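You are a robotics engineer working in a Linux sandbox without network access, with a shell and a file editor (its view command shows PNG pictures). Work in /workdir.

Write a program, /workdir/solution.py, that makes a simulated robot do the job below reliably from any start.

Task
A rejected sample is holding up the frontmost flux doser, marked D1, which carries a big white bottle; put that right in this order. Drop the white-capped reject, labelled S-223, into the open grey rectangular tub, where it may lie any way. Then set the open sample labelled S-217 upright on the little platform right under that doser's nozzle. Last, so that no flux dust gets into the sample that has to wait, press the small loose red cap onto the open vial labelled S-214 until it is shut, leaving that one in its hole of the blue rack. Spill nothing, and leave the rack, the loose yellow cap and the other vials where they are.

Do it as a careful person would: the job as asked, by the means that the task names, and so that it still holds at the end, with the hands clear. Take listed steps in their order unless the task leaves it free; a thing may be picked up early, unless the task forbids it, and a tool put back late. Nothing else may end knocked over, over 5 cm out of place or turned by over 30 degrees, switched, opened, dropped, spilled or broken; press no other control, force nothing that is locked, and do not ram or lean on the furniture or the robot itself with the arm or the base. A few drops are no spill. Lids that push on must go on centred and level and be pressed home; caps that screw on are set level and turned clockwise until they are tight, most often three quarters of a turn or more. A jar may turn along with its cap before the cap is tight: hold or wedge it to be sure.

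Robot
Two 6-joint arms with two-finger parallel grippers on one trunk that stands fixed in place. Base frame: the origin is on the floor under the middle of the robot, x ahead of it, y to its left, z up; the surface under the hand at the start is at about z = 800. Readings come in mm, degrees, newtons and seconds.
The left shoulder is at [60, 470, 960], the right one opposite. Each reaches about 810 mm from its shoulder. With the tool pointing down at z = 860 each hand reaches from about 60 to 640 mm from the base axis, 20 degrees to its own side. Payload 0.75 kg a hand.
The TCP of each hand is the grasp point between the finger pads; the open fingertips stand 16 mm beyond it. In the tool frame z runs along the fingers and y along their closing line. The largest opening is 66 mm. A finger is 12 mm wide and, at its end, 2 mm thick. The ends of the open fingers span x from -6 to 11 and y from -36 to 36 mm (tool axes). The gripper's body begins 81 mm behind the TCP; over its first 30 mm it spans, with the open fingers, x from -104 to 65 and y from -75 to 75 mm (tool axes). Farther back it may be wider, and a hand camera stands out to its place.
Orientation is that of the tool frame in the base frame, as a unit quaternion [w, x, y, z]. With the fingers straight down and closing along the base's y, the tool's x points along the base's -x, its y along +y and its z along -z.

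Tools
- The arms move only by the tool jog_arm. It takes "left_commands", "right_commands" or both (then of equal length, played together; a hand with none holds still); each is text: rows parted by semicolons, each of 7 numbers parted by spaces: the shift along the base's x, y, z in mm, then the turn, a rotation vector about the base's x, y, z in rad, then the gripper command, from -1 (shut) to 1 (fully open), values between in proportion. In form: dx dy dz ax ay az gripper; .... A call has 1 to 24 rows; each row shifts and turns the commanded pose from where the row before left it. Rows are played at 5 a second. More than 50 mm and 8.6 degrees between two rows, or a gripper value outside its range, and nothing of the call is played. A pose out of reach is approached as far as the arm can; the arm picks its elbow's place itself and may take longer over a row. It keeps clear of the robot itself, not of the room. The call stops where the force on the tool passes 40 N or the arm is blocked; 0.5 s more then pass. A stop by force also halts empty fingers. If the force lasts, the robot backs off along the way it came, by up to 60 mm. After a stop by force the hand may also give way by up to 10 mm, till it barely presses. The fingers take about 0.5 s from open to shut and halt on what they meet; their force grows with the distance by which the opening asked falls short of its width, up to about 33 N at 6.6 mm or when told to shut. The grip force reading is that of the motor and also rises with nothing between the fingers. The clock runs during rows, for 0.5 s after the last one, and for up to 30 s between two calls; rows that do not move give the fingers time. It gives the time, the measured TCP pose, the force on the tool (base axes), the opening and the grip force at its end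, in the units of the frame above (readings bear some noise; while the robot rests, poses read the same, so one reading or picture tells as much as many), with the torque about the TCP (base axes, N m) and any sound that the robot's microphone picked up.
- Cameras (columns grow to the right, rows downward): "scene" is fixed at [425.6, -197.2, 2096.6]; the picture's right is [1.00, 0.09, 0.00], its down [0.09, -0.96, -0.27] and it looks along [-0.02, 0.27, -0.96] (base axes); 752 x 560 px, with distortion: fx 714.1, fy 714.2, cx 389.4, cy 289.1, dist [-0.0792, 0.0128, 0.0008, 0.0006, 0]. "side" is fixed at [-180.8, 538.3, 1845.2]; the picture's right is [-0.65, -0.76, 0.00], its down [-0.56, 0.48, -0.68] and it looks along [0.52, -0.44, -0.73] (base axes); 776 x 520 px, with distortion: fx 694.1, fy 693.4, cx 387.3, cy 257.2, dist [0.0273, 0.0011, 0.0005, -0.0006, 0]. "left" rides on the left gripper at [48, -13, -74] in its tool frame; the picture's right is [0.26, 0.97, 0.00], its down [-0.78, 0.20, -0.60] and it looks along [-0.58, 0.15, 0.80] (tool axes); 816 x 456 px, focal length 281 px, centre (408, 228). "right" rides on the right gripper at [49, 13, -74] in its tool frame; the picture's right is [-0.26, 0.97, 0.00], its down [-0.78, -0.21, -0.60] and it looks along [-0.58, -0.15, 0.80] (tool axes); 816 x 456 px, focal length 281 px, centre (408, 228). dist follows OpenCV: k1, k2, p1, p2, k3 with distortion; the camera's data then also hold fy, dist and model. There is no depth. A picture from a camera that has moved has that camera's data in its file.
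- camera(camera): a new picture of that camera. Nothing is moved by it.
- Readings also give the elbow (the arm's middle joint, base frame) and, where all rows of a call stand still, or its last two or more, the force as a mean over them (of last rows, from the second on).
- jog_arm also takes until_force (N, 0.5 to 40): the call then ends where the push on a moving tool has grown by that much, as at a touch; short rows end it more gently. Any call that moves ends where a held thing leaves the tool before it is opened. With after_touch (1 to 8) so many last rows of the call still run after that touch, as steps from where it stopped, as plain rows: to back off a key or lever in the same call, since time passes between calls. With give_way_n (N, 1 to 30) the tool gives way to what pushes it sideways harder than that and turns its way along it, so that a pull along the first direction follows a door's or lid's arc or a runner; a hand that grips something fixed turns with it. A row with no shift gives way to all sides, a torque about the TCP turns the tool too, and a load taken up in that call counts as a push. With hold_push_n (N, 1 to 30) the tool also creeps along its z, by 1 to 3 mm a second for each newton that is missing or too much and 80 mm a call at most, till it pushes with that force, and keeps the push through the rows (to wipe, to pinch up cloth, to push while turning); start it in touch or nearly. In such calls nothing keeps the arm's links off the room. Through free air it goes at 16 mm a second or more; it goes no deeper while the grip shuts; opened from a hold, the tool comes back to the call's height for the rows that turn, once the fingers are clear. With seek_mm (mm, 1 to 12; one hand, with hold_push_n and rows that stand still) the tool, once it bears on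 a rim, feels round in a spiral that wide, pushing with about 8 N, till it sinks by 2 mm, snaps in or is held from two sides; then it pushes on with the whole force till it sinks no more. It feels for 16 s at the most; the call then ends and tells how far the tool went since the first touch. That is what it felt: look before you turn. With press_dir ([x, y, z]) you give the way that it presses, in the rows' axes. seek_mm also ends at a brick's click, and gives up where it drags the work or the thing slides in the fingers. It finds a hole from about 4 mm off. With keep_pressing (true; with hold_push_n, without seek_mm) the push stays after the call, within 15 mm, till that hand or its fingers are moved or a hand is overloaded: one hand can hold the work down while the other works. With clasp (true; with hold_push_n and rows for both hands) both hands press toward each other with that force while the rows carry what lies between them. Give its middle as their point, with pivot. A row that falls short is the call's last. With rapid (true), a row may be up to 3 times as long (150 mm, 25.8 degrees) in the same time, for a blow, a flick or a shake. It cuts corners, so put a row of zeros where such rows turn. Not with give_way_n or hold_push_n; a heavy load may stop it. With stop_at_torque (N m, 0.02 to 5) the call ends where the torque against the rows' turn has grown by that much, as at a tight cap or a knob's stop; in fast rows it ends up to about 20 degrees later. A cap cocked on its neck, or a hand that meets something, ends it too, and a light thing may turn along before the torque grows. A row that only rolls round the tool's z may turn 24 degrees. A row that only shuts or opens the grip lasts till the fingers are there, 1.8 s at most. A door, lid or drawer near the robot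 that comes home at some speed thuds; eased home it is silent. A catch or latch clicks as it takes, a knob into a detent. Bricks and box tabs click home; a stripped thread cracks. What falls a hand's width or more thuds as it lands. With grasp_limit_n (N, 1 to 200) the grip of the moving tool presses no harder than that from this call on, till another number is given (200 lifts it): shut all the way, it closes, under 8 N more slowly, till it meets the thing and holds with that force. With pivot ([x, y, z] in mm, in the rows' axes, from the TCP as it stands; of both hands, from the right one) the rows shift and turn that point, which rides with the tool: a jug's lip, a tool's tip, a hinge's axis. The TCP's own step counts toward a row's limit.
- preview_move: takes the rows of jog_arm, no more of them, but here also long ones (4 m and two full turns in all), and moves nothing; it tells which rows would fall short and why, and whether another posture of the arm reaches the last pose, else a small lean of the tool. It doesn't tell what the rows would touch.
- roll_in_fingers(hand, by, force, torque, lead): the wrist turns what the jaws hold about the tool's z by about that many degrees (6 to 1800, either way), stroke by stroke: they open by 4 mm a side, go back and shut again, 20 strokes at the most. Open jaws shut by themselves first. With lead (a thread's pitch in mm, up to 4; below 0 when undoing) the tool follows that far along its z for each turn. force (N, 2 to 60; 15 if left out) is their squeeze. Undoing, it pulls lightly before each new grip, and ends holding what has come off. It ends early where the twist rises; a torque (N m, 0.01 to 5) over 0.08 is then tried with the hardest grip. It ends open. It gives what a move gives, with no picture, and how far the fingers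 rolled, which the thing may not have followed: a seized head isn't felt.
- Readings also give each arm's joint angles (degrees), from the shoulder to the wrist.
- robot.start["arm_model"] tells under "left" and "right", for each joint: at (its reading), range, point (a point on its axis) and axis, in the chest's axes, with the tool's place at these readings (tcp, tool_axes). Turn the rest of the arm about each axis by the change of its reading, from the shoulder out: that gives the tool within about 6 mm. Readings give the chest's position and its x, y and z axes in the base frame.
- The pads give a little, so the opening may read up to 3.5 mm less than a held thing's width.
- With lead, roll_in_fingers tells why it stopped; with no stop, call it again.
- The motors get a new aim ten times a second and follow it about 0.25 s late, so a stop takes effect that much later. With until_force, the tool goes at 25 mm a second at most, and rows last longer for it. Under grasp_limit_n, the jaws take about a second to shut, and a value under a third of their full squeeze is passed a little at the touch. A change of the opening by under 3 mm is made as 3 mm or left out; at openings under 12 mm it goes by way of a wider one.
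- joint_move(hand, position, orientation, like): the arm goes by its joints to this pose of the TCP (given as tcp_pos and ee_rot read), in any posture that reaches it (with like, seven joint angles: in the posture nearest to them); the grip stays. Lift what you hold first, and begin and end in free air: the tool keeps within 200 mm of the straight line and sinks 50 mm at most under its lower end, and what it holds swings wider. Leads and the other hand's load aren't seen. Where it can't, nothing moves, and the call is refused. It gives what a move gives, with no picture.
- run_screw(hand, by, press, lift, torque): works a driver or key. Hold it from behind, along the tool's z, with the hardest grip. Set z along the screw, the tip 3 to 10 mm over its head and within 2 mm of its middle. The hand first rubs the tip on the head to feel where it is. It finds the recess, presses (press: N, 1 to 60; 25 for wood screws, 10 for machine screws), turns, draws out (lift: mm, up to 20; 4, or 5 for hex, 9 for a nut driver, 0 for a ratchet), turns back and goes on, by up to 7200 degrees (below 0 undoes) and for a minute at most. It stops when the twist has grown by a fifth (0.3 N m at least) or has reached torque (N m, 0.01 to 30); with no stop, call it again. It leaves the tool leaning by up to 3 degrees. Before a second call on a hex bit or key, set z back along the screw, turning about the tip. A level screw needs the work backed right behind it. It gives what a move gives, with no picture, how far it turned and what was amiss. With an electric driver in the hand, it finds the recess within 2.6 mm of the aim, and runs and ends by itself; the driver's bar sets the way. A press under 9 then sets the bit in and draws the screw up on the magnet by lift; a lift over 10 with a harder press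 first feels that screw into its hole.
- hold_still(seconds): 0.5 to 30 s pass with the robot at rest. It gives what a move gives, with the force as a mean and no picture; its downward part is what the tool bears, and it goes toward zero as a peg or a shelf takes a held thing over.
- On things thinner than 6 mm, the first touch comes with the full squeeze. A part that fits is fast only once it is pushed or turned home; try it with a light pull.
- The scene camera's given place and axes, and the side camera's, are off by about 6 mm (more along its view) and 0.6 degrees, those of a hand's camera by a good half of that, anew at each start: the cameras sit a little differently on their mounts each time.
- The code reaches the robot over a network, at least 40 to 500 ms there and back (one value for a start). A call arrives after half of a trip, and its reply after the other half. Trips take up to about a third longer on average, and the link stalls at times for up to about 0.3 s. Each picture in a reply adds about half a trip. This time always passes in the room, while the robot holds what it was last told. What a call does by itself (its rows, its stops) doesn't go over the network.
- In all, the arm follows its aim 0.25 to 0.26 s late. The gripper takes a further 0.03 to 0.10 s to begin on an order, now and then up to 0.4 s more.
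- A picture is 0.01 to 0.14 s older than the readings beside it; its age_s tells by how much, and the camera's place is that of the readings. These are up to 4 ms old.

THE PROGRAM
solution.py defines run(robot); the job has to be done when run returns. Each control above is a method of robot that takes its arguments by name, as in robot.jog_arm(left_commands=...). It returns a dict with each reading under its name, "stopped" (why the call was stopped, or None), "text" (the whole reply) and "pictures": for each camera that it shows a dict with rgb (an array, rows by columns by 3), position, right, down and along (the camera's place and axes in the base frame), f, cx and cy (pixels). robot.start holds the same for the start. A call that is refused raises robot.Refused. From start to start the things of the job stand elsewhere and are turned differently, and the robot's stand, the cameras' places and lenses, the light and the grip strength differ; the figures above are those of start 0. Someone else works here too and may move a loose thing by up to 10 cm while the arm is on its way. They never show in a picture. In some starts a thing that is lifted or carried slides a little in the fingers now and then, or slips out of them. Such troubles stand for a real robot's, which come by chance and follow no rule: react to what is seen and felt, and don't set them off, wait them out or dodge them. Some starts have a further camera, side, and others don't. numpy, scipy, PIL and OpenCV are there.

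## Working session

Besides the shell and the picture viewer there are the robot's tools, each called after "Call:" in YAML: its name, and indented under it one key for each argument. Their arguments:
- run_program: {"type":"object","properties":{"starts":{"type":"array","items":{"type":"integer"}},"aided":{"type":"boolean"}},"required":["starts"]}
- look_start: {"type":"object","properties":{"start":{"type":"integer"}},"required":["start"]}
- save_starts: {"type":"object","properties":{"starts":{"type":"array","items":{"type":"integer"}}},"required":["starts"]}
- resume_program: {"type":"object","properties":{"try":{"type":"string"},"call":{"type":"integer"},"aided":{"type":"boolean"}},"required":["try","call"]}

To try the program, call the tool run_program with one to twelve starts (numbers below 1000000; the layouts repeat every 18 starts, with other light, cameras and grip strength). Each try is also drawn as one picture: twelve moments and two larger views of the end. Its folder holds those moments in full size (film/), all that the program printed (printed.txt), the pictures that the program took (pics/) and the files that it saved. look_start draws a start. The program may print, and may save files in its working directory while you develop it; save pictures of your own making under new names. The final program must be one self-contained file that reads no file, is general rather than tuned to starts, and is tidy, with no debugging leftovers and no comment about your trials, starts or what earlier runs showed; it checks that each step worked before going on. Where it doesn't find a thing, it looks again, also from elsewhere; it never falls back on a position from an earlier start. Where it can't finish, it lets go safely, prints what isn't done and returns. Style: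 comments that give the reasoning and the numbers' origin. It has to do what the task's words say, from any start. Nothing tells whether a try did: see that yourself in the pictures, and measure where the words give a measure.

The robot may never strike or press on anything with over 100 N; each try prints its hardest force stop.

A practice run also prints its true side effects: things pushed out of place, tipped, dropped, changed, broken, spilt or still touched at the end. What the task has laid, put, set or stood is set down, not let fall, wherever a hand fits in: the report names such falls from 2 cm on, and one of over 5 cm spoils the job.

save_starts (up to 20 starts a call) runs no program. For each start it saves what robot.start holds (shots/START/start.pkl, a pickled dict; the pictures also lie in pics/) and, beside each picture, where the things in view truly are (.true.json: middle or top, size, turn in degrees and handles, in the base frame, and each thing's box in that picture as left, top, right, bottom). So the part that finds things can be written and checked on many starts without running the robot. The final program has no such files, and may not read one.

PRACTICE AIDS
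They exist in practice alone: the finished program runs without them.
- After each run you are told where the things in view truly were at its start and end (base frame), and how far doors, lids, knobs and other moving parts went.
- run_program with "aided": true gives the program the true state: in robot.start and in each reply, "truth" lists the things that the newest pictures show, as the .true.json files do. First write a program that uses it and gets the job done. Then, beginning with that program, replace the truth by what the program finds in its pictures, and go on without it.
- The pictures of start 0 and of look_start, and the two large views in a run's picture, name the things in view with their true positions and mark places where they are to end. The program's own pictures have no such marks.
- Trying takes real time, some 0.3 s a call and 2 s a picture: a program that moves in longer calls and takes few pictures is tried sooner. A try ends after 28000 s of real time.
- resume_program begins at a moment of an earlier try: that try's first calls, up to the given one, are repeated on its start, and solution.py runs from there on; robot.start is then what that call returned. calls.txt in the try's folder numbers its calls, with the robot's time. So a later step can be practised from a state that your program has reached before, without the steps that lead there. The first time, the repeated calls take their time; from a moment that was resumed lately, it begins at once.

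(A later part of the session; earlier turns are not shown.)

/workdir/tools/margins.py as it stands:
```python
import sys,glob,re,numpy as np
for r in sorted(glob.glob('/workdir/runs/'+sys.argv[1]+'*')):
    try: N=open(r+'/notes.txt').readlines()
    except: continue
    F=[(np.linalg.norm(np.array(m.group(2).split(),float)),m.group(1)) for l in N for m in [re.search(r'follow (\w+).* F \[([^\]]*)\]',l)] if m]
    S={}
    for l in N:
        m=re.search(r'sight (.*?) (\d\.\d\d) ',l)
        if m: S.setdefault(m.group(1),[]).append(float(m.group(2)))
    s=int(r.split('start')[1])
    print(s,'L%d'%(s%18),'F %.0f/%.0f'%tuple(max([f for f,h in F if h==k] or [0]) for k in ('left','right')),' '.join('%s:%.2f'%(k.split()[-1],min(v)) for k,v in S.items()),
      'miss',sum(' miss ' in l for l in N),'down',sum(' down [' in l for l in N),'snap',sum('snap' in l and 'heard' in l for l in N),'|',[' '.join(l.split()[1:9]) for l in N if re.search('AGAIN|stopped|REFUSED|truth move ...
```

Call:
run_program:
  starts: [14412,200000,201009,202019,203012,204023,205032,206041,207050,208059,209068]

```text
start 14412: the program ran to its end; ended at 237 s after 100 calls; force stops 0; side effects: none; picture: runs/037_start14412/film.png
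truly, at the start (base frame, mm): rejected sample vial middle [706.0, 320.0, 1026.0], turned -90.0 degrees; reject tub middle [235.0, 190.0, 856.0], turned -91.0 degrees; sample vial middle [350.0, 179.0, 831.0], turned -144.0 degrees; first doser stand top [706.0, 320.0, 995.0], turned -90.0 degrees; sample vial middle [419.0, -172.0, 835.0], turned -90.0 degrees; jar lid middle [433.0, -475.0, 859.0], turned -90.0 degrees; front mixer clamp middle [471.0, 434.0, 1268.0], turned to 0.0 degrees (shut 0.0, open 155.0); jar lid middle [433.0, -390.0, 859.0], turned -90.0 degrees; front mixer cup middle [481.0, 433.0, 1206.0], turned to 0.0 degrees (shut 0.0, open 360.0); limestone jar middle [433.0, -475.0, 831.0], turned -90.0 degrees; iron ore jar middle [433.0, -390.0, 831.0], turned -90.0 degrees; vial cap middle [419.0, -256.0, 865.0], turned -90.0 degrees; vial cap middle [350.0, -300.0, 804.0], turned -90.0 degrees; dosed sample vial middle [419.0, -256.0, 835.0], turned -90.0 degrees; sample spoon middle [468.0, -565.0, 807.0], turned 0.0 degrees; sponge middle [448.0, -650.0, 816.0]
truly, at the end (base frame, mm): rejected sample vial middle [234.0, 190.0, 838.0], turned -100.0 degrees; reject tub middle [235.0, 190.0, 856.0], turned -91.0 degrees; sample vial middle [706.0, 319.0, 1026.0], turned -19.0 degrees; first doser stand top [706.0, 320.0, 995.0], turned -90.0 degrees; sample vial middle [419.0, -172.0, 835.0], turned -90.0 degrees; front mixer cup middle [481.0, 433.0, 1206.0], turned to 0.0 degrees (shut 0.0, open 360.0); front mixer clamp middle [471.0, 434.0, 1268.0], turned to 0.0 degrees (shut 0.0, open 155.0); jar lid middle [433.0, -475.0, 859.0], turned -90.0 degrees; jar lid middle [433.0, -390.0, 859.0], turned -90.0 degrees; limestone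 jar middle [433.0, -475.0, 831.0], turned -90.0 degrees; iron ore jar middle [433.0, -390.0, 831.0], turned -90.0 degrees; sponge middle [448.0, -650.0, 816.0]; vial cap middle [221.0, 190.0, 865.0], turned -100.0 degrees; sample spoon middle [468.0, -565.0, 807.0], turned 0.0 degrees; vial cap middle [350.0, -300.0, 804.0], turned -90.0 degrees; vial cap middle [419.0, -256.0, 865.0], turned -90.0 degrees
truly, parts that move: front mixer clamp turns from 0 (shut) to 155 (open) degrees: 0 at the start, 0 to 0 on the way, 0 at the end; front mixer cup turns from 0 (shut) to 360 (open) degrees: 0 at the start, 0 to 0 on the way, 0 at the end; reset switch turns from 0 (shut) to 60 (open) degrees: 60 at the start, 60 to 60 on the way, 60 at the end; main switch turns from 0 (shut) to 90 (open) degrees: 90 at the start, 90 to 90 on the way, 90 at the end; extraction switch turns from 0 (shut) to 60 (open) degrees: 60 at the start, 60 to 60 on the way, 60 at the end; doser dial turns from 0 (shut) to 135 (open) degrees: 0 at the start, 0 to 0 on the way, 0 at the end; grams dial turns from 0 (shut) to 100 (open) degrees: 0 at the start, 0 to 0 on the way, 0 at the end; dose button slides from 0 (shut) to 4 (open) mm: -0 at the start, -0 to -0 on the way, -0 at the end
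Done.

start 200000: the program ran to its end; ended at 181 s after 88 calls; force stops 0; side effects: none; picture: runs/037_start200000/film.png
truly, at the start (base frame, mm): rejected sample vial middle [756.0, 470.0, 1026.0], turned -90.0 degrees; reject tub middle [424.0, 351.0, 856.0], turned 29.0 degrees; sample vial middle [428.0, 266.0, 831.0], turned -106.0 degrees; first doser stand top [756.0, 470.0, 995.0], turned -90.0 degrees; sample vial middle [470.0, -22.0, 835.0], turned -90.0 degrees; front mixer clamp middle [521.0, 584.0, 1268.0], turned to 0.0 degrees (shut 0.0, open 155.0); front mixer cup middle [531.0, 583.0, 1206.0], turned to 0.0 degrees (shut 0.0, open 360.0); jar lid middle [484.0, -325.0, 859.0], turned -90.0 degrees; sponge middle [499.0, -500.0, 816.0]; limestone jar middle [484.0, -325.0, 831.0], turned -90.0 degrees; jar lid middle [484.0, -240.0, 859.0], turned -90.0 degrees; sample spoon middle [519.0, -415.0, 807.0], turned 0.0 degrees; iron ore jar middle [484.0, -240.0, 831.0], turned -90.0 degrees
truly, at the end (base frame, mm): rejected sample vial middle [425.0, 354.0, 835.0], turned -76.0 degrees; reject tub middle [424.0, 351.0, 856.0], turned 29.0 degrees; sample vial middle [754.0, 471.0, 1026.0], turned 174.0 degrees; first doser stand top [756.0, 470.0, 995.0], turned -90.0 degrees; sample vial middle [471.0, -21.0, 835.0], turned -90.0 degrees; front mixer cup middle [531.0, 583.0, 1206.0], turned to 0.0 degrees (shut 0.0, open 360.0); front mixer clamp middle [521.0, 584.0, 1268.0], turned to 0.0 degrees (shut 0.0, open 155.0); vial cap middle [425.0, 354.0, 865.0], turned -76.0 degrees; jar lid middle [484.0, -325.0, 859.0], turned -90.0 degrees; sponge middle [499.0, -500.0, 816.0]
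truly, parts that move: front mixer clamp turns from 0 (shut) to 155 (open) degrees: 0 at the start, 0 to 0 on the way, 0 at the end; front mixer cup turns from 0 (shut) to 360 (open) degrees: 0 at the start, 0 to 0 on the way, 0 at the end; main switch turns from 0 (shut) to 90 (open) degrees: 90 at the start, 90 to 90 on the way, 90 at the end; extraction switch turns from 0 (shut) to 60 (open) degrees: 60 at the start, 60 to 60 on the way, 60 at the end; reset switch turns from 0 (shut) to 60 (open) degrees: 60 at the start, 60 to 60 on the way, 60 at the end; doser dial turns from 0 (shut) to 135 (open) degrees: 0 at the start, 0 to 0 on the way, 0 at the end; grams dial turns from 0 (shut) to 100 (open) degrees: 0 at the start, 0 to 0 on the way, 0 at the end; dose button slides from 0 (shut) to 4 (open) mm: -0 at the start, -0 to -0 on the way, -0 at the end
Done.

start 201009: the program ran to its end; ended at 232 s after 96 calls; force stops 0; side effects: none; picture: runs/037_start201009/film.png
truly, at the start (base frame, mm): rejected sample vial middle [706.0, 220.0, 1026.0], turned -90.0 degrees; reject tub middle [350.0, -71.0, 856.0], turned -57.0 degrees; sample vial middle [401.0, 72.0, 831.0], turned -36.0 degrees; first doser stand top [706.0, 220.0, 995.0], turned -90.0 degrees; sample vial middle [546.0, -272.0, 835.0], turned -90.0 degrees; front mixer cup middle [482.0, 333.0, 1206.0], turned to 0.0 degrees (shut 0.0, open 360.0); front mixer clamp middle [471.0, 334.0, 1268.0], turned to 0.0 degrees (shut 0.0, open 155.0); vial cap middle [350.0, -170.0, 804.0], turned -90.0 degrees; rear mixer button middle [529.0, -174.0, 856.0], slid to -0.0 (shut 0.0, open 4.0); front mixer button middle [529.0, -126.0, 856.0], slid to -0.0 (shut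 0.0, open 4.0); dose button middle [529.0, -78.0, 856.0], slid to -0.0 (shut 0.0, open 4.0); grams dial middle [529.0, -22.0, 860.0], turned to 0.0 degrees (shut 0.0, open 100.0)
truly, at the end (base frame, mm): rejected sample vial middle [352.0, -74.0, 835.0], turned 160.0 degrees; reject tub middle [350.0, -71.0, 856.0], turned -57.0 degrees; sample vial middle [705.0, 219.0, 1026.0], turned 4.0 degrees; first doser stand top [706.0, 220.0, 995.0], turned -90.0 degrees; sample vial middle [546.0, -271.0, 835.0], turned -90.0 degrees; front mixer cup middle [482.0, 333.0, 1206.0], turned to 0.0 degrees (shut 0.0, open 360.0); front mixer clamp middle [471.0, 334.0, 1268.0], turned to 0.0 degrees (shut 0.0, open 155.0); vial cap middle [350.0, -400.0, 804.0], turned -90.0 degrees; jar lid middle [560.0, -490.0, 859.0], turned -90.0 degrees; jar lid middle [560.0, -575.0, 859.0], turned -90.0 degrees; vial cap middle [546.0, -356.0, 865.0], turned -90.0 degrees
truly, parts that move: front mixer cup turns from 0 (shut) to 360 (open) degrees: 0 at the start, 0 to 0 on the way, 0 at the end; front mixer clamp turns from 0 (shut) to 155 (open) degrees: 0 at the start, 0 to 0 on the way, 0 at the end; rear mixer button slides from 0 (shut) to 4 (open) mm: -0 at the start, -0 to -0 on the way, -0 at the end; front mixer button slides from 0 (shut) to 4 (open) mm: -0 at the start, -0 to -0 on the way, -0 at the end; dose button slides from 0 (shut) to 4 (open) mm: -0 at the start, -0 to -0 on the way, -0 at the end; grams dial turns from 0 (shut) to 100 (open) degrees: 0 at the start, 0 to 0 on the way, 0 at the end; reset switch turns from 0 (shut) to 60 (open) degrees: 60 at the start, 60 to 60 on the way, 60 at the end; extraction switch turns from 0 (shut) to 60 (open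) degrees: 60 at the start, 60 to 60 on the way, 60 at the end
Done.

start 202019: the program ran to its end; ended at 266 s after 116 calls; force stops 0; side effects: none; picture: runs/037_start202019/film.png
truly, at the start (base frame, mm): rejected sample vial middle [706.0, 320.0, 1026.0], turned -90.0 degrees; reject tub middle [391.0, 117.0, 856.0], turned 144.0 degrees; sample vial middle [311.0, 208.0, 831.0], turned -127.0 degrees; first doser stand top [706.0, 320.0, 995.0], turned -90.0 degrees; sample vial middle [413.0, -172.0, 835.0], turned -90.0 degrees; jar lid middle [427.0, -475.0, 859.0], turned -90.0 degrees; front clamp shoe middle [471.0, 453.0, 1273.0], slid to -0.0 (shut 0.0, open 4.0); jar lid middle [427.0, -390.0, 859.0], turned -90.0 degrees; front mixer clamp middle [471.0, 434.0, 1268.0], turned to 0.0 degrees (shut 0.0, open 155.0); front mixer cup middle [481.0, 433.0, 1206.0], turned to 0.0 degrees (shut 0.0, open 360.0); limestone jar middle [427.0, -475.0, 831.0], turned -90.0 degrees; iron ore jar middle [427.0, -390.0, 831.0], turned -90.0 degrees; vial cap middle [413.0, -256.0, 865.0], turned -90.0 degrees; vial cap middle [350.0, -300.0, 804.0], turned -90.0 degrees; dosed sample vial middle [413.0, -256.0, 835.0], turned -90.0 degrees; sample spoon middle [462.0, -565.0, 807.0], turned 0.0 degrees
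truly, at the end (base frame, mm): rejected sample vial middle [391.0, 118.0, 835.0], turned -122.0 degrees; reject tub middle [391.0, 117.0, 856.0], turned 144.0 degrees; sample vial middle [707.0, 319.0, 1026.0], turned -131.0 degrees; first doser stand top [706.0, 320.0, 995.0], turned -90.0 degrees; sample vial middle [414.0, -171.0, 835.0], turned -90.0 degrees; front mixer cup middle [481.0, 433.0, 1206.0], turned to 0.0 degrees (shut 0.0, open 360.0); front clamp shoe middle [471.0, 453.0, 1273.0], slid to -0.0 (shut 0.0, open 4.0); front mixer clamp middle [471.0, 434.0, 1268.0], turned to 0.0 degrees (shut 0.0, open 155.0); jar lid middle [427.0, -475.0, 859.0], turned -90.0 degrees; jar lid middle [427.0, -390.0, 859.0], turned -90.0 degrees; limestone jar middle [427.0, -475.0, 831.0], turned -90.0 degrees; iron ore jar middle [427.0, -390.0, 831.0], turned -90.0 degrees; sponge middle [442.0, -650.0, 816.0]; vial cap middle [350.0, -300.0, 804.0], turned -90.0 degrees; vial cap middle [413.0, -256.0, 865.0], turned -90.0 degrees; sample spoon middle [462.0, -565.0, 807.0], turned 0.0 degrees
truly, parts that move: front clamp shoe slides from 0 (shut) to 4 (open) mm: -0 at the start, -0 to -0 on the way, -0 at the end; front mixer clamp turns from 0 (shut) to 155 (open) degrees: 0 at the start, 0 to 0 on the way, 0 at the end; front mixer cup turns from 0 (shut) to 360 (open) degrees: 0 at the start, 0 to 0 on the way, 0 at the end; reset switch turns from 0 (shut) to 60 (open) degrees: 60 at the start, 60 to 60 on the way, 60 at the end; main switch turns from 0 (shut) to 90 (open) degrees: 90 at the start, 90 to 90 on the way, 90 at the end; extraction switch turns from 0 (shut) to 60 (open) degrees: 60 at the start, 60 to 60 on the way, 60 at the end; doser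 dial turns from 0 (shut) to 135 (open) degrees: 0 at the start, 0 to 0 on the way, 0 at the end; grams dial turns from 0 (shut) to 100 (open) degrees: 0 at the start, 0 to 0 on the way, 0 at the end
Done.

start 203012: the program ran to its end; ended at 254 s after 106 calls; force stops 0; side effects: none; picture: runs/037_start203012/film.png
truly, at the start (base frame, mm): rejected sample vial middle [706.0, 320.0, 1026.0], turned -90.0 degrees; reject tub middle [267.0, 64.0, 856.0], turned 127.0 degrees; sample vial middle [430.0, 193.0, 831.0], turned -99.0 degrees; first doser stand top [706.0, 320.0, 995.0], turned -90.0 degrees; sample vial middle [471.0, -172.0, 835.0], turned -90.0 degrees; front mixer cup middle [481.0, 433.0, 1206.0], turned to 0.0 degrees (shut 0.0, open 360.0); front mixer clamp middle [471.0, 434.0, 1268.0], turned to 0.0 degrees (shut 0.0, open 155.0); jar lid middle [485.0, -475.0, 859.0], turned -90.0 degrees; jar lid middle [485.0, -390.0, 859.0], turned -90.0 degrees; limestone jar middle [485.0, -475.0, 831.0], turned -90.0 degrees; iron ore jar middle [485.0, -390.0, 831.0], turned -90.0 degrees; vial cap middle [350.0, -300.0, 804.0], turned -90.0 degrees; vial cap middle [471.0, -256.0, 865.0], turned -90.0 degrees; reset switch middle [521.0, 278.0, 860.0], turned to 60.0 degrees (shut 0.0, open 60.0); dosed sample vial middle [471.0, -256.0, 835.0], turned -90.0 degrees; sponge middle [500.0, -650.0, 816.0]
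truly, at the end (base frame, mm): rejected sample vial middle [265.0, 65.0, 835.0], turned -129.0 degrees; reject tub middle [267.0, 64.0, 856.0], turned 127.0 degrees; sample vial middle [706.0, 320.0, 1026.0], turned -80.0 degrees; first doser stand top [706.0, 320.0, 995.0], turned -90.0 degrees; sample vial middle [471.0, -171.0, 835.0], turned -91.0 degrees; front mixer cup middle [481.0, 433.0, 1206.0], turned to 0.0 degrees (shut 0.0, open 360.0); front mixer clamp middle [471.0, 434.0, 1268.0], turned to 0.0 degrees (shut 0.0, open 155.0); jar lid middle [485.0, -475.0, 859.0], turned -90.0 degrees; jar lid middle [485.0, -390.0, 859.0], turned -90.0 degrees; limestone jar middle [485.0, -475.0, 831.0], turned -90.0 degrees; vial cap middle [350.0, -300.0, 804.0], turned -90.0 degrees; iron ore jar middle [485.0, -390.0, 831.0], turned -90.0 degrees; sponge middle [500.0, -650.0, 816.0]; vial cap middle [471.0, -256.0, 865.0], turned -90.0 degrees
truly, parts that move: front mixer cup turns from 0 (shut) to 360 (open) degrees: 0 at the start, 0 to 0 on the way, 0 at the end; front mixer clamp turns from 0 (shut) to 155 (open) degrees: 0 at the start, 0 to 0 on the way, 0 at the end; reset switch turns from 0 (shut) to 60 (open) degrees: 60 at the start, 60 to 60 on the way, 60 at the end; main switch turns from 0 (shut) to 90 (open) degrees: 90 at the start, 90 to 90 on the way, 90 at the end; extraction switch turns from 0 (shut) to 60 (open) degrees: 60 at the start, 60 to 60 on the way, 60 at the end; doser dial turns from 0 (shut) to 135 (open) degrees: 0 at the start, 0 to 0 on the way, 0 at the end; grams dial turns from 0 (shut) to 100 (open) degrees: 0 at the start, 0 to 0 on the way, 0 at the end; dose button slides from 0 (shut) to 4 (open) mm: -0 at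 the start, -0 to -0 on the way, -0 at the end
Done.

start 204023: the program ran to its end; ended at 184 s after 90 calls; force stops 0; side effects: none; picture: runs/037_start204023/film.png
truly, at the start (base frame, mm): rejected sample vial middle [706.0, 370.0, 1026.0], turned -90.0 degrees; reject tub middle [447.0, 64.0, 856.0], turned 91.0 degrees; sample vial middle [374.0, 229.0, 831.0], turned 14.0 degrees; first doser stand top [706.0, 370.0, 995.0], turned -90.0 degrees; sample vial middle [435.0, -122.0, 835.0], turned -90.0 degrees; front mixer clamp middle [471.0, 484.0, 1268.0], turned to 0.0 degrees (shut 0.0, open 155.0); front mixer cup middle [481.0, 483.0, 1206.0], turned to 0.0 degrees (shut 0.0, open 360.0); jar lid middle [449.0, -425.0, 859.0], turned -90.0 degrees; jar lid middle [449.0, -340.0, 859.0], turned -90.0 degrees; limestone jar middle [449.0, -425.0, 831.0], turned -90.0 degrees; iron ore jar middle [449.0, -340.0, 831.0], turned -90.0 degrees; sponge middle [464.0, -600.0, 816.0]; sample spoon middle [484.0, -515.0, 807.0], turned 0.0 degrees; vial cap middle [435.0, -206.0, 865.0], turned -90.0 degrees; vial cap middle [350.0, -250.0, 804.0], turned -90.0 degrees; porcelain crucible middle [574.0, -450.0, 820.0], turned -90.0 degrees
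truly, at the end (base frame, mm): rejected sample vial middle [447.0, 64.0, 835.0], turned 157.0 degrees; reject tub middle [447.0, 64.0, 856.0], turned 91.0 degrees; sample vial middle [705.0, 369.0, 1026.0], turned 14.0 degrees; first doser stand top [706.0, 370.0, 995.0], turned -90.0 degrees; sample vial middle [434.0, -121.0, 835.0], turned -91.0 degrees; front mixer cup middle [481.0, 483.0, 1206.0], turned to 0.0 degrees (shut 0.0, open 360.0); front mixer clamp middle [471.0, 484.0, 1268.0], turned to 0.0 degrees (shut 0.0, open 155.0); jar lid middle [449.0, -425.0, 859.0], turned -90.0 degrees; jar lid middle [449.0, -340.0, 859.0], turned -90.0 degrees; limestone jar middle [449.0, -425.0, 831.0], turned -90.0 degrees; sponge middle [464.0, -600.0, 816.0]; iron ore jar middle [449.0, -340.0, 831.0], turned -90.0 degrees; sample spoon middle [484.0, -515.0, 807.0], turned 0.0 degrees; vial cap middle [350.0, -250.0, 804.0], turned -90.0 degrees
truly, parts that move: front mixer clamp turns from 0 (shut) to 155 (open) degrees: 0 at the start, 0 to 0 on the way, 0 at the end; front mixer cup turns from 0 (shut) to 360 (open) degrees: 0 at the start, 0 to 0 on the way, 0 at the end; main switch turns from 0 (shut) to 90 (open) degrees: 90 at the start, 90 to 90 on the way, 90 at the end; reset switch turns from 0 (shut) to 60 (open) degrees: 60 at the start, 60 to 60 on the way, 60 at the end; extraction switch turns from 0 (shut) to 60 (open) degrees: 60 at the start, 60 to 60 on the way, 60 at the end; doser dial turns from 0 (shut) to 135 (open) degrees: 0 at the start, 0 to 0 on the way, 0 at the end; grams dial turns from 0 (shut) to 100 (open) degrees: 0 at the start, 0 to 0 on the way, 0 at the end; dose button slides from 0 (shut) to 4 (open) mm: -0 at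 the start, -0 to -0 on the way, -0 at the end
Done.

start 205032: the program ran to its end; ended at 230 s after 95 calls; force stops 0; side effects: none; picture: runs/037_start205032/film.png
truly, at the start (base frame, mm): rejected sample vial middle [706.0, 320.0, 1026.0], turned -90.0 degrees; reject tub middle [235.0, 190.0, 856.0], turned -91.0 degrees; sample vial middle [350.0, 179.0, 831.0], turned -144.0 degrees; first doser stand top [706.0, 320.0, 995.0], turned -90.0 degrees; sample vial middle [419.0, -172.0, 835.0], turned -90.0 degrees; jar lid middle [433.0, -475.0, 859.0], turned -90.0 degrees; front mixer clamp middle [471.0, 434.0, 1268.0], turned to 0.0 degrees (shut 0.0, open 155.0); front mixer cup middle [481.0, 433.0, 1206.0], turned to 0.0 degrees (shut 0.0, open 360.0); jar lid middle [433.0, -390.0, 859.0], turned -90.0 degrees; limestone jar middle [433.0, -475.0, 831.0], turned -90.0 degrees; iron ore jar middle [433.0, -390.0, 831.0], turned -90.0 degrees; vial cap middle [419.0, -256.0, 865.0], turned -90.0 degrees; vial cap middle [350.0, -300.0, 804.0], turned -90.0 degrees; dosed sample vial middle [419.0, -256.0, 835.0], turned -90.0 degrees; sample spoon middle [468.0, -565.0, 807.0], turned 0.0 degrees; sponge middle [448.0, -650.0, 816.0]
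truly, at the end (base frame, mm): rejected sample vial middle [235.0, 180.0, 837.0], turned -96.0 degrees; reject tub middle [235.0, 190.0, 856.0], turned -91.0 degrees; sample vial middle [707.0, 320.0, 1026.0], turned -23.0 degrees; first doser stand top [706.0, 320.0, 995.0], turned -90.0 degrees; sample vial middle [420.0, -171.0, 835.0], turned -90.0 degrees; front mixer cup middle [481.0, 433.0, 1206.0], turned to 0.0 degrees (shut 0.0, open 360.0); front mixer clamp middle [471.0, 434.0, 1268.0], turned to 0.0 degrees (shut 0.0, open 155.0); jar lid middle [433.0, -475.0, 859.0], turned -90.0 degrees; jar lid middle [433.0, -390.0, 859.0], turned -90.0 degrees; limestone jar middle [433.0, -475.0, 831.0], turned -90.0 degrees; iron ore jar middle [433.0, -390.0, 831.0], turned -90.0 degrees; sponge middle [448.0, -650.0, 816.0]; sample spoon middle [468.0, -565.0, 807.0], turned 0.0 degrees; vial cap middle [350.0, -300.0, 804.0], turned -90.0 degrees; vial cap middle [419.0, -256.0, 865.0], turned -90.0 degrees; vial cap middle [220.0, 169.0, 861.0], turned -96.0 degrees
truly, parts that move: front mixer clamp turns from 0 (shut) to 155 (open) degrees: 0 at the start, 0 to 0 on the way, 0 at the end; front mixer cup turns from 0 (shut) to 360 (open) degrees: 0 at the start, 0 to 0 on the way, 0 at the end; reset switch turns from 0 (shut) to 60 (open) degrees: 60 at the start, 60 to 60 on the way, 60 at the end; main switch turns from 0 (shut) to 90 (open) degrees: 90 at the start, 90 to 90 on the way, 90 at the end; extraction switch turns from 0 (shut) to 60 (open) degrees: 60 at the start, 60 to 60 on the way, 60 at the end; doser dial turns from 0 (shut) to 135 (open) degrees: 0 at the start, 0 to 0 on the way, 0 at the end; grams dial turns from 0 (shut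) to 100 (open) degrees: 0 at the start, 0 to 0 on the way, 0 at the end; dose button slides from 0 (shut) to 4 (open) mm: -0 at the start, -0 to -0 on the way, -0 at the end
Done.

start 206041: the program ran to its end; ended at 299 s after 126 calls; force stops 0; side effects: none; picture: runs/037_start206041/film.png
truly, at the start (base frame, mm): rejected sample vial middle [706.0, 220.0, 1026.0], turned -90.0 degrees; reject tub middle [356.0, -14.0, 856.0], turned -173.0 degrees; sample vial middle [419.0, 105.0, 831.0], turned -120.0 degrees; first doser stand top [706.0, 220.0, 995.0], turned -90.0 degrees; sample vial middle [557.0, -272.0, 835.0], turned -90.0 degrees; front mixer cup middle [481.0, 333.0, 1206.0], turned to 0.0 degrees (shut 0.0, open 360.0); front mixer clamp middle [471.0, 334.0, 1268.0], turned to 0.0 degrees (shut 0.0, open 155.0); vial cap middle [350.0, -170.0, 804.0], turned -90.0 degrees; rear mixer button middle [529.0, -174.0, 856.0], slid to -0.0 (shut 0.0, open 4.0); front mixer button middle [529.0, -126.0, 856.0], slid to -0.0 (shut 0.0, open 4.0); dose button middle [529.0, -78.0, 856.0], slid to -0.0 (shut 0.0, open 4.0)
truly, at the end (base frame, mm): rejected sample vial middle [355.0, -27.0, 835.0], turned 159.0 degrees; reject tub middle [356.0, -14.0, 856.0], turned -173.0 degrees; sample vial middle [704.0, 221.0, 1026.0], turned -83.0 degrees; first doser stand top [706.0, 220.0, 995.0], turned -90.0 degrees; sample vial middle [556.0, -271.0, 835.0], turned -90.0 degrees; front mixer cup middle [481.0, 333.0, 1206.0], turned to 0.0 degrees (shut 0.0, open 360.0); front mixer clamp middle [471.0, 334.0, 1268.0], turned to 0.0 degrees (shut 0.0, open 155.0); vial cap middle [350.0, -400.0, 804.0], turned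 -90.0 degrees
truly, parts that move: front mixer cup turns from 0 (shut) to 360 (open) degrees: 0 at the start, 0 to 0 on the way, 0 at the end; front mixer clamp turns from 0 (shut) to 155 (open) degrees: 0 at the start, 0 to 0 on the way, 0 at the end; rear mixer button slides from 0 (shut) to 4 (open) mm: -0 at the start, -0 to -0 on the way, -0 at the end; front mixer button slides from 0 (shut) to 4 (open) mm: -0 at the start, -0 to -0 on the way, -0 at the end; dose button slides from 0 (shut) to 4 (open) mm: -0 at the start, -0 to -0 on the way, -0 at the end; reset switch turns from 0 (shut) to 60 (open) degrees: 60 at the start, 60 to 60 on the way, 60 at the end; extraction switch turns from 0 (shut) to 60 (open) degrees: 60 at the start, 60 to 60 on the way, 60 at the end; main switch turns from 0 (shut) to 90 (open) degrees: 90 at the start, 90 to 90 on the way, 90 at the end
Done.

start 207050: the program ran to its end; ended at 250 s after 106 calls; force stops 0; side effects: none; picture: runs/037_start207050/film.png
truly, at the start (base frame, mm): rejected sample vial middle [706.0, 220.0, 1026.0], turned -90.0 degrees; reject tub middle [274.0, -103.0, 856.0], turned -4.0 degrees; sample vial middle [372.0, 17.0, 831.0], turned -88.0 degrees; first doser stand top [706.0, 220.0, 995.0], turned -90.0 degrees; sample vial middle [431.0, -272.0, 835.0], turned -90.0 degrees; front mixer cup middle [482.0, 333.0, 1206.0], turned to 0.0 degrees (shut 0.0, open 360.0); front mixer clamp middle [471.0, 334.0, 1268.0], turned to 0.0 degrees (shut 0.0, open 155.0); vial cap middle [431.0, -356.0, 865.0], turned -90.0 degrees; vial cap middle [350.0, -170.0, 804.0], turned -90.0 degrees; dosed sample vial middle [431.0, -356.0, 835.0], turned -90.0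 degrees; blank vial middle [473.0, -272.0, 835.0], turned -90.0 degrees; blank vial middle [473.0, -314.0, 835.0], turned -90.0 degrees; small vial rack middle [452.0, -335.0, 821.0], turned -90.0 degrees; rear mixer button middle [529.0, -174.0, 856.0], slid to -0.0 (shut 0.0, open 4.0); vial cap middle [350.0, -400.0, 804.0], turned -90.0 degrees; front mixer button middle [529.0, -126.0, 856.0], slid to -0.0 (shut 0.0, open 4.0)
truly, at the end (base frame, mm): rejected sample vial middle [270.0, -110.0, 835.0], turned 150.0 degrees; reject tub middle [274.0, -103.0, 856.0], turned -4.0 degrees; sample vial middle [704.0, 220.0, 1026.0], turned 12.0 degrees; first doser stand top [706.0, 220.0, 995.0], turned -90.0 degrees; sample vial middle [431.0, -271.0, 835.0], turned -90.0 degrees; front mixer cup middle [482.0, 333.0, 1206.0], turned to 0.0 degrees (shut 0.0, open 360.0); front mixer clamp middle [471.0, 334.0, 1268.0], turned to 0.0 degrees (shut 0.0, open 155.0); jar lid middle [445.0, -490.0, 859.0], turned -90.0 degrees; jar lid middle [445.0, -575.0, 859.0], turned -90.0 degrees; vial cap middle [350.0, -400.0, 804.0], turned -90.0 degrees; vial cap middle [431.0, -356.0, 865.0], turned -90.0 degrees; iron ore jar middle [445.0, -490.0, 831.0], turned -90.0 degrees; limestone jar middle [445.0, -575.0, 831.0], turned -90.0 degrees; dosed sample vial middle [431.0, -356.0, 835.0], turned -90.0 degrees; vial cap middle [431.0, -271.0, 865.0], turned -136.0 degrees; small vial rack middle [452.0, -335.0, 821.0], turned -90.0 degrees
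truly, parts that move: front mixer cup turns from 0 (shut) to 360 (open) degrees: 0 at the start, 0 to 0 on the way, 0 at the end; front mixer clamp turns from 0 (shut) to 155 (open) degrees: 0 at the start, 0 to 0 on the way, 0 at the end; rear mixer button slides from 0 (shut) to 4 (open) mm: -0 at the start, -0 to -0 on the way, -0 at the end; front mixer button slides from 0 (shut) to 4 (open) mm: -0 at the start, -0 to -0 on the way, -0 at the end; reset switch turns from 0 (shut) to 60 (open) degrees: 60 at the start, 60 to 60 on the way, 60 at the end; main switch turns from 0 (shut) to 90 (open) degrees: 90 at the start, 90 to 90 on the way, 90 at the end; extraction switch turns from 0 (shut) to 60 (open) degrees: 60 at the start, 60 to 60 on the way, 60 at the end; doser dial turns from 0 (shut) to 135 (open) degrees: 0 at the start, 0 to 0 on the way, 0 at the end
Done.

start 208059: the program ran to its end; ended at 180 s after 81 calls; force stops 0; side effects: none; picture: runs/037_start208059/film.png
truly, at the start (base frame, mm): rejected sample vial middle [706.0, 320.0, 1026.0], turned -90.0 degrees; reject tub middle [360.0, 1.0, 856.0], turned -179.0 degrees; sample vial middle [287.0, 85.0, 831.0], turned 75.0 degrees; first doser stand top [706.0, 320.0, 995.0], turned -90.0 degrees; sample vial middle [555.0, -172.0, 835.0], turned -90.0 degrees; front mixer cup middle [481.0, 433.0, 1206.0], turned to 0.0 degrees (shut 0.0, open 360.0); front mixer clamp middle [471.0, 434.0, 1268.0], turned to 0.0 degrees (shut 0.0, open 155.0); vial cap middle [350.0, -300.0, 804.0], turned -90.0 degrees; jar lid middle [569.0, -475.0, 859.0], turned -90.0 degrees; jar lid middle [569.0, -390.0, 859.0], turned -90.0 degrees; reset switch middle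 [521.0, 278.0, 860.0], turned to 60.0 degrees (shut 0.0, open 60.0); limestone jar middle [569.0, -475.0, 831.0], turned -90.0 degrees; iron ore jar middle [569.0, -390.0, 831.0], turned -90.0 degrees; vial cap middle [555.0, -256.0, 865.0], turned -90.0 degrees; vial cap middle [706.0, 320.0, 1056.0], turned -90.0 degrees
truly, at the end (base frame, mm): rejected sample vial middle [361.0, -5.0, 835.0], turned 171.0 degrees; reject tub middle [360.0, 1.0, 856.0], turned -179.0 degrees; sample vial middle [705.0, 319.0, 1026.0], turned -163.0 degrees; first doser stand top [706.0, 320.0, 995.0], turned -90.0 degrees; sample vial middle [555.0, -172.0, 835.0], turned -90.0 degrees; front mixer cup middle [481.0, 433.0, 1206.0], turned to 0.0 degrees (shut 0.0, open 360.0); front mixer clamp middle [471.0, 434.0, 1268.0], turned to 0.0 degrees (shut 0.0, open 155.0); vial cap middle [350.0, -300.0, 804.0], turned -90.0 degrees
truly, parts that move: front mixer cup turns from 0 (shut) to 360 (open) degrees: 0 at the start, 0 to 0 on the way, 0 at the end; front mixer clamp turns from 0 (shut) to 155 (open) degrees: 0 at the start, 0 to 0 on the way, 0 at the end; reset switch turns from 0 (shut) to 60 (open) degrees: 60 at the start, 60 to 60 on the way, 60 at the end; main switch turns from 0 (shut) to 90 (open) degrees: 90 at the start, 90 to 90 on the way, 90 at the end; extraction switch turns from 0 (shut) to 60 (open) degrees: 60 at the start, 60 to 60 on the way, 60 at the end; doser dial turns from 0 (shut) to 135 (open) degrees: 0 at the start, 0 to 0 on the way, 0 at the end; grams dial turns from 0 (shut) to 100 (open) degrees: 0 at the start, 0 to 0 on the way, 0 at the end; dose button slides from 0 (shut) to 4 (open) mm: -0 at the start, -0 to -0 on the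 way, -0 at the end
Stopped: there is no room to take the red cap. Not done: shut S-214 with the red cap.

start 209068: the program ran to its end; ended at 187 s after 93 calls; force stops 0; side effects: none; picture: runs/037_start209068/film.png
truly, at the start (base frame, mm): rejected sample vial middle [756.0, 320.0, 1026.0], turned -90.0 degrees; reject tub middle [458.0, 22.0, 856.0], turned 104.0 degrees; sample vial middle [331.0, 57.0, 831.0], turned -24.0 degrees; first doser stand top [756.0, 320.0, 995.0], turned -90.0 degrees; sample vial middle [512.0, -172.0, 835.0], turned -90.0 degrees; front mixer cup middle [532.0, 433.0, 1206.0], turned to 0.0 degrees (shut 0.0, open 360.0); front mixer clamp middle [521.0, 434.0, 1268.0], turned to 0.0 degrees (shut 0.0, open 155.0); front clamp shoe middle [521.0, 453.0, 1273.0], slid to -0.0 (shut 0.0, open 4.0); jar lid middle [526.0, -475.0, 859.0], turned -90.0 degrees; jar lid middle [526.0, -390.0, 859.0], turned -90.0 degrees; limestone jar middle [526.0, -475.0, 831.0], turned -90.0 degrees; vial cap middle [400.0, -300.0, 804.0], turned -90.0 degrees; iron ore jar middle [526.0, -390.0, 831.0], turned -90.0 degrees; vial cap middle [512.0, -256.0, 865.0], turned -90.0 degrees; dosed sample vial middle [512.0, -256.0, 835.0], turned -90.0 degrees; reset switch middle [571.0, 278.0, 860.0], turned to 60.0 degrees (shut 0.0, open 60.0)
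truly, at the end (base frame, mm): rejected sample vial middle [460.0, 21.0, 835.0], turned 178.0 degrees; reject tub middle [458.0, 22.0, 856.0], turned 104.0 degrees; sample vial middle [754.0, 319.0, 1026.0], turned 20.0 degrees; first doser stand top [756.0, 320.0, 995.0], turned -90.0 degrees; sample vial middle [511.0, -172.0, 835.0], turned -90.0 degrees; front mixer cup middle [532.0, 433.0, 1206.0], turned to 0.0 degrees (shut 0.0, open 360.0); front clamp shoe middle [521.0, 453.0, 1273.0], slid to -0.0 (shut 0.0, open 4.0); front mixer clamp middle [521.0, 434.0, 1268.0], turned to 0.0 degrees (shut 0.0, open 155.0); jar lid middle [526.0, -475.0, 859.0], turned -90.0 degrees; jar lid middle [526.0, -390.0, 859.0], turned -90.0 degrees; limestone jar middle [526.0, -475.0, 831.0], turned -90.0 degrees; vial cap middle [400.0, -300.0, 804.0], turned -90.0 degrees
truly, parts that move: front mixer cup turns from 0 (shut) to 360 (open) degrees: 0 at the start, 0 to 0 on the way, 0 at the end; front mixer clamp turns from 0 (shut) to 155 (open) degrees: 0 at the start, 0 to 0 on the way, 0 at the end; front clamp shoe slides from 0 (shut) to 4 (open) mm: -0 at the start, -0 to -0 on the way, -0 at the end; reset switch turns from 0 (shut) to 60 (open) degrees: 60 at the start, 60 to 60 on the way, 60 at the end; main switch turns from 0 (shut) to 90 (open) degrees: 90 at the start, 90 to 90 on the way, 90 at the end; extraction switch turns from 0 (shut) to 60 (open) degrees: 60 at the start, 60 to 60 on the way, 60 at the end; doser dial turns from 0 (shut) to 135 (open) degrees: 0 at the start, 0 to 0 on the way, 0 at the end; grams dial turns from 0 (shut) to 100 (open) degrees: 0 at the start, 0 to 0 on the way, 0 at the end
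Done.
```

```bash
cd /workdir; ls runs | tail -15; cat runs/037_start208059/notes.txt | cut -c1-260 | tail -40; python3 tools/margins.py 037
```

```text
035_start106822
035_start107829
035_start108828
036_start14412
037_start14412
037_start200000
037_start201009
037_start202019
037_start203012
037_start204023
037_start205032
037_start206041
037_start207050
037_start208059
037_start209068
130   sight the rack 0.88 [-7.8  5.   1.6] reach 52
130     fix [-7.8  5.   1.6] errors [-0.7  0.  -0.1  2.1 -0.9  3.5  6.4 -3.1 -0.6  0.1  0.  -0.2]
130 cap plan 26.34 [360.  -74.1 818.4  90.   65. ]
138     follow right [360.  -74.1 886.4  90.   65. ] err [ 1.5 -1.1 -0.9] F [2.8 1.5 5.5] gap 56.00
138     fingers right 0.91 [ 3.1 -0.5 -3.3]
138     turn [-0.  -0.1 -0.1]
138   picture 19 take_cap
138   sight the red cap 1.00 [-0.  1.  0.] reach 17
138     fix [-0.  1.  0.] errors [-0.7  0.  -0.   2.1 -1.   3.5  6.6 -4.1 -0.   0.  -0.1 -0.3]
141     follow right [360.  -74.1 838.4  90.   65. ] err [-0.2  1.3  0.8] F [2.4 1.4 6. ] gap 56.00
141     fingers right 0.94 [ 2.8 -0.7 -3.1]
141     turn [ 0.1 -0.1 -0.4]
141   picture 20 take_cap
141   sight the red cap 1.00 [ 0.1  0.5 -0.4] reach 8
141     fix [ 0.1  0.5 -0.4] errors [-0.9  0.   0.2  2.4 -1.2  3.1  6.1 -3.7  0.9 -0.1 -0.1 -0.5]
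143     follow right [360.  -74.1 823.4  90.   65. ] err [ 0.8 -0.2  0.8] F [1.4 2.6 5.9] gap 56.00
145     follow right [360.  -74.1 814.4  90.   65. ] err [0.8 0.  4.2] F [-2.6 -4.8 13.1] gap 56.20
146     fingers right 0.94 [ 2.8 -0.8 -3. ]
146     turn [-0.3 -0.1  0.9]
146   picture 21 take_cap
146   sight the red cap 0.97 [-0.   0.7 -0.2] reach 7
146     fix [-0.   0.7 -0.2] errors [-0.6  0.   0.3  1.9 -1.4  3.7  7.  -4.6  2.   0.1 -0.  -0.1]
149   cap in hand [ 2.  -0.1 12.1] F [4.3 4.3 0.6]
152     follow right [360.  -74.1 886.4  90.   65. ] err [ 0.6  0.5 -0.4] F [ -0.4  -0.8 -10.1] gap 35.30
152 rack plan 39.15 [ 562.4 -176.1  877.4   44.6   65. ]
157 stopped stopped in row 18 (right hand): the held thing left the tool; the commanded pose is now the measured one []
157     follow right [ 561.9 -176.6  930.6   44.6   65. ] err [-2.  -2.  -2.1] F [-5.9 -2.6 -3.4] gap 0.00
160 AGAIN the red cap is not in the fingers 50.40 56.80
165     follow right [ 230. -520. 1150.    0.   90.] err [ 0.2  0.5 -0.7] F [ 2.5  1.4 -7.6] gap 56.80
165   picture 22 fixed_view
165 survey: missing [] tub [366.8  -0.5 912. ] 1.50 sample [296.   83.5 862. ] cap [ 563.3 -128.7  807.8] waiting [ 564.4 -174.4  866. ]
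168 rack plan 42.79 [ 562.4 -176.3  877.4   44.6   65. ]
173     follow right [ 562.4 -176.3  967.4   44.6   65. ] err [1.2 1.5 1.4] F [-18.1 -11.1  -4.1] gap 56.80
173     fingers right 0.96 [ 2.5 -0.8 -3.2]
173     turn [ 0.1  0.1 -0. ]
173   picture 23 fix_on_rack
173   sight the rack 0.85 [ 0.9 -0.7  0.9] reach 32
173     fix [ 0.9 -0.7  0.9] errors [-0.6  0.   0.4  1.9 -1.4  3.7  6.4 -3.7  1.5  0.2  0.  -0.1]
173 cap plan -15.36 [ 560.7 -129.4  818.4   15.    65. ]
180     follow right [ 230. -520. 1150.    0.   90.] err [-0.5  0.7 -1.3] F [ 2.   1.2 -8.2] gap 56.80
14412 L12 F 22/15 D1:0.45 tub:0.82 S-217:0.84 rack:0.82 cap:1.00 S-214:0.73 miss 5 down 1 snap 1 | []
200000 L2 F 28/27 D1:0.57 tub:0.64 S-217:0.95 rack:0.85 cap:1.00 S-214:0.72 miss 3 down 1 snap 1 | []
201009 L3 F 37/16 D1:0.39 tub:0.76 S-217:0.76 rack:0.86 cap:0.97 S-214:0.68 miss 3 down 1 snap 1 | []
202019 L5 F 24/16 D1:0.58 tub:0.79 S-217:0.80 rack:1.00 cap:1.00 S-214:0.62 miss 3 down 3 snap 1 | ['AGAIN the cap lies askew 50.40 35.90']
203012 L8 F 25/16 D1:0.52 tub:0.71 S-217:0.48 rack:0.92 cap:0.99 S-214:0.71 miss 3 down 2 snap 1 | ['AGAIN the tub is not seen under the']
204023 L11 F 24/15 D1:0.68 tub:0.64 S-217:0.57 rack:0.93 cap:1.00 S-214:0.69 miss 3 down 1 snap 1 | []
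205032 L12 F 22/17 D1:0.52 tub:0.76 S-217:0.89 rack:0.89 cap:1.00 S-214:0.71 miss 4 down 1 snap 1 | []
206041 L13 F 32/18 D1:0.56 tub:0.92 S-217:0.62 rack:0.92 cap:0.83 S-214:0.54 miss 3 down 4 snap 1 | ['AGAIN the cap lies askew 50.20 36.10']
207050 L14 F 33/20 D1:0.61 tub:0.88 S-217:0.90 rack:0.91 cap:0.81 S-214:0.68 miss 3 down 2 snap 1 | []
208059 L15 F 29/22 D1:0.63 tub:0.77 S-217:0.86 rack:0.85 cap:0.97 miss 3 down 0 snap 0 | ['stopped stopped in row 18 (right hand): the', 'AGAIN the red cap is not in the']
209068 L16 F 34/18 D1:0.41 tub:0.62 S-217:0.93 rack:0.92 cap:1.00 S-214:0.72 miss 3 down 1 snap 1 | []
```

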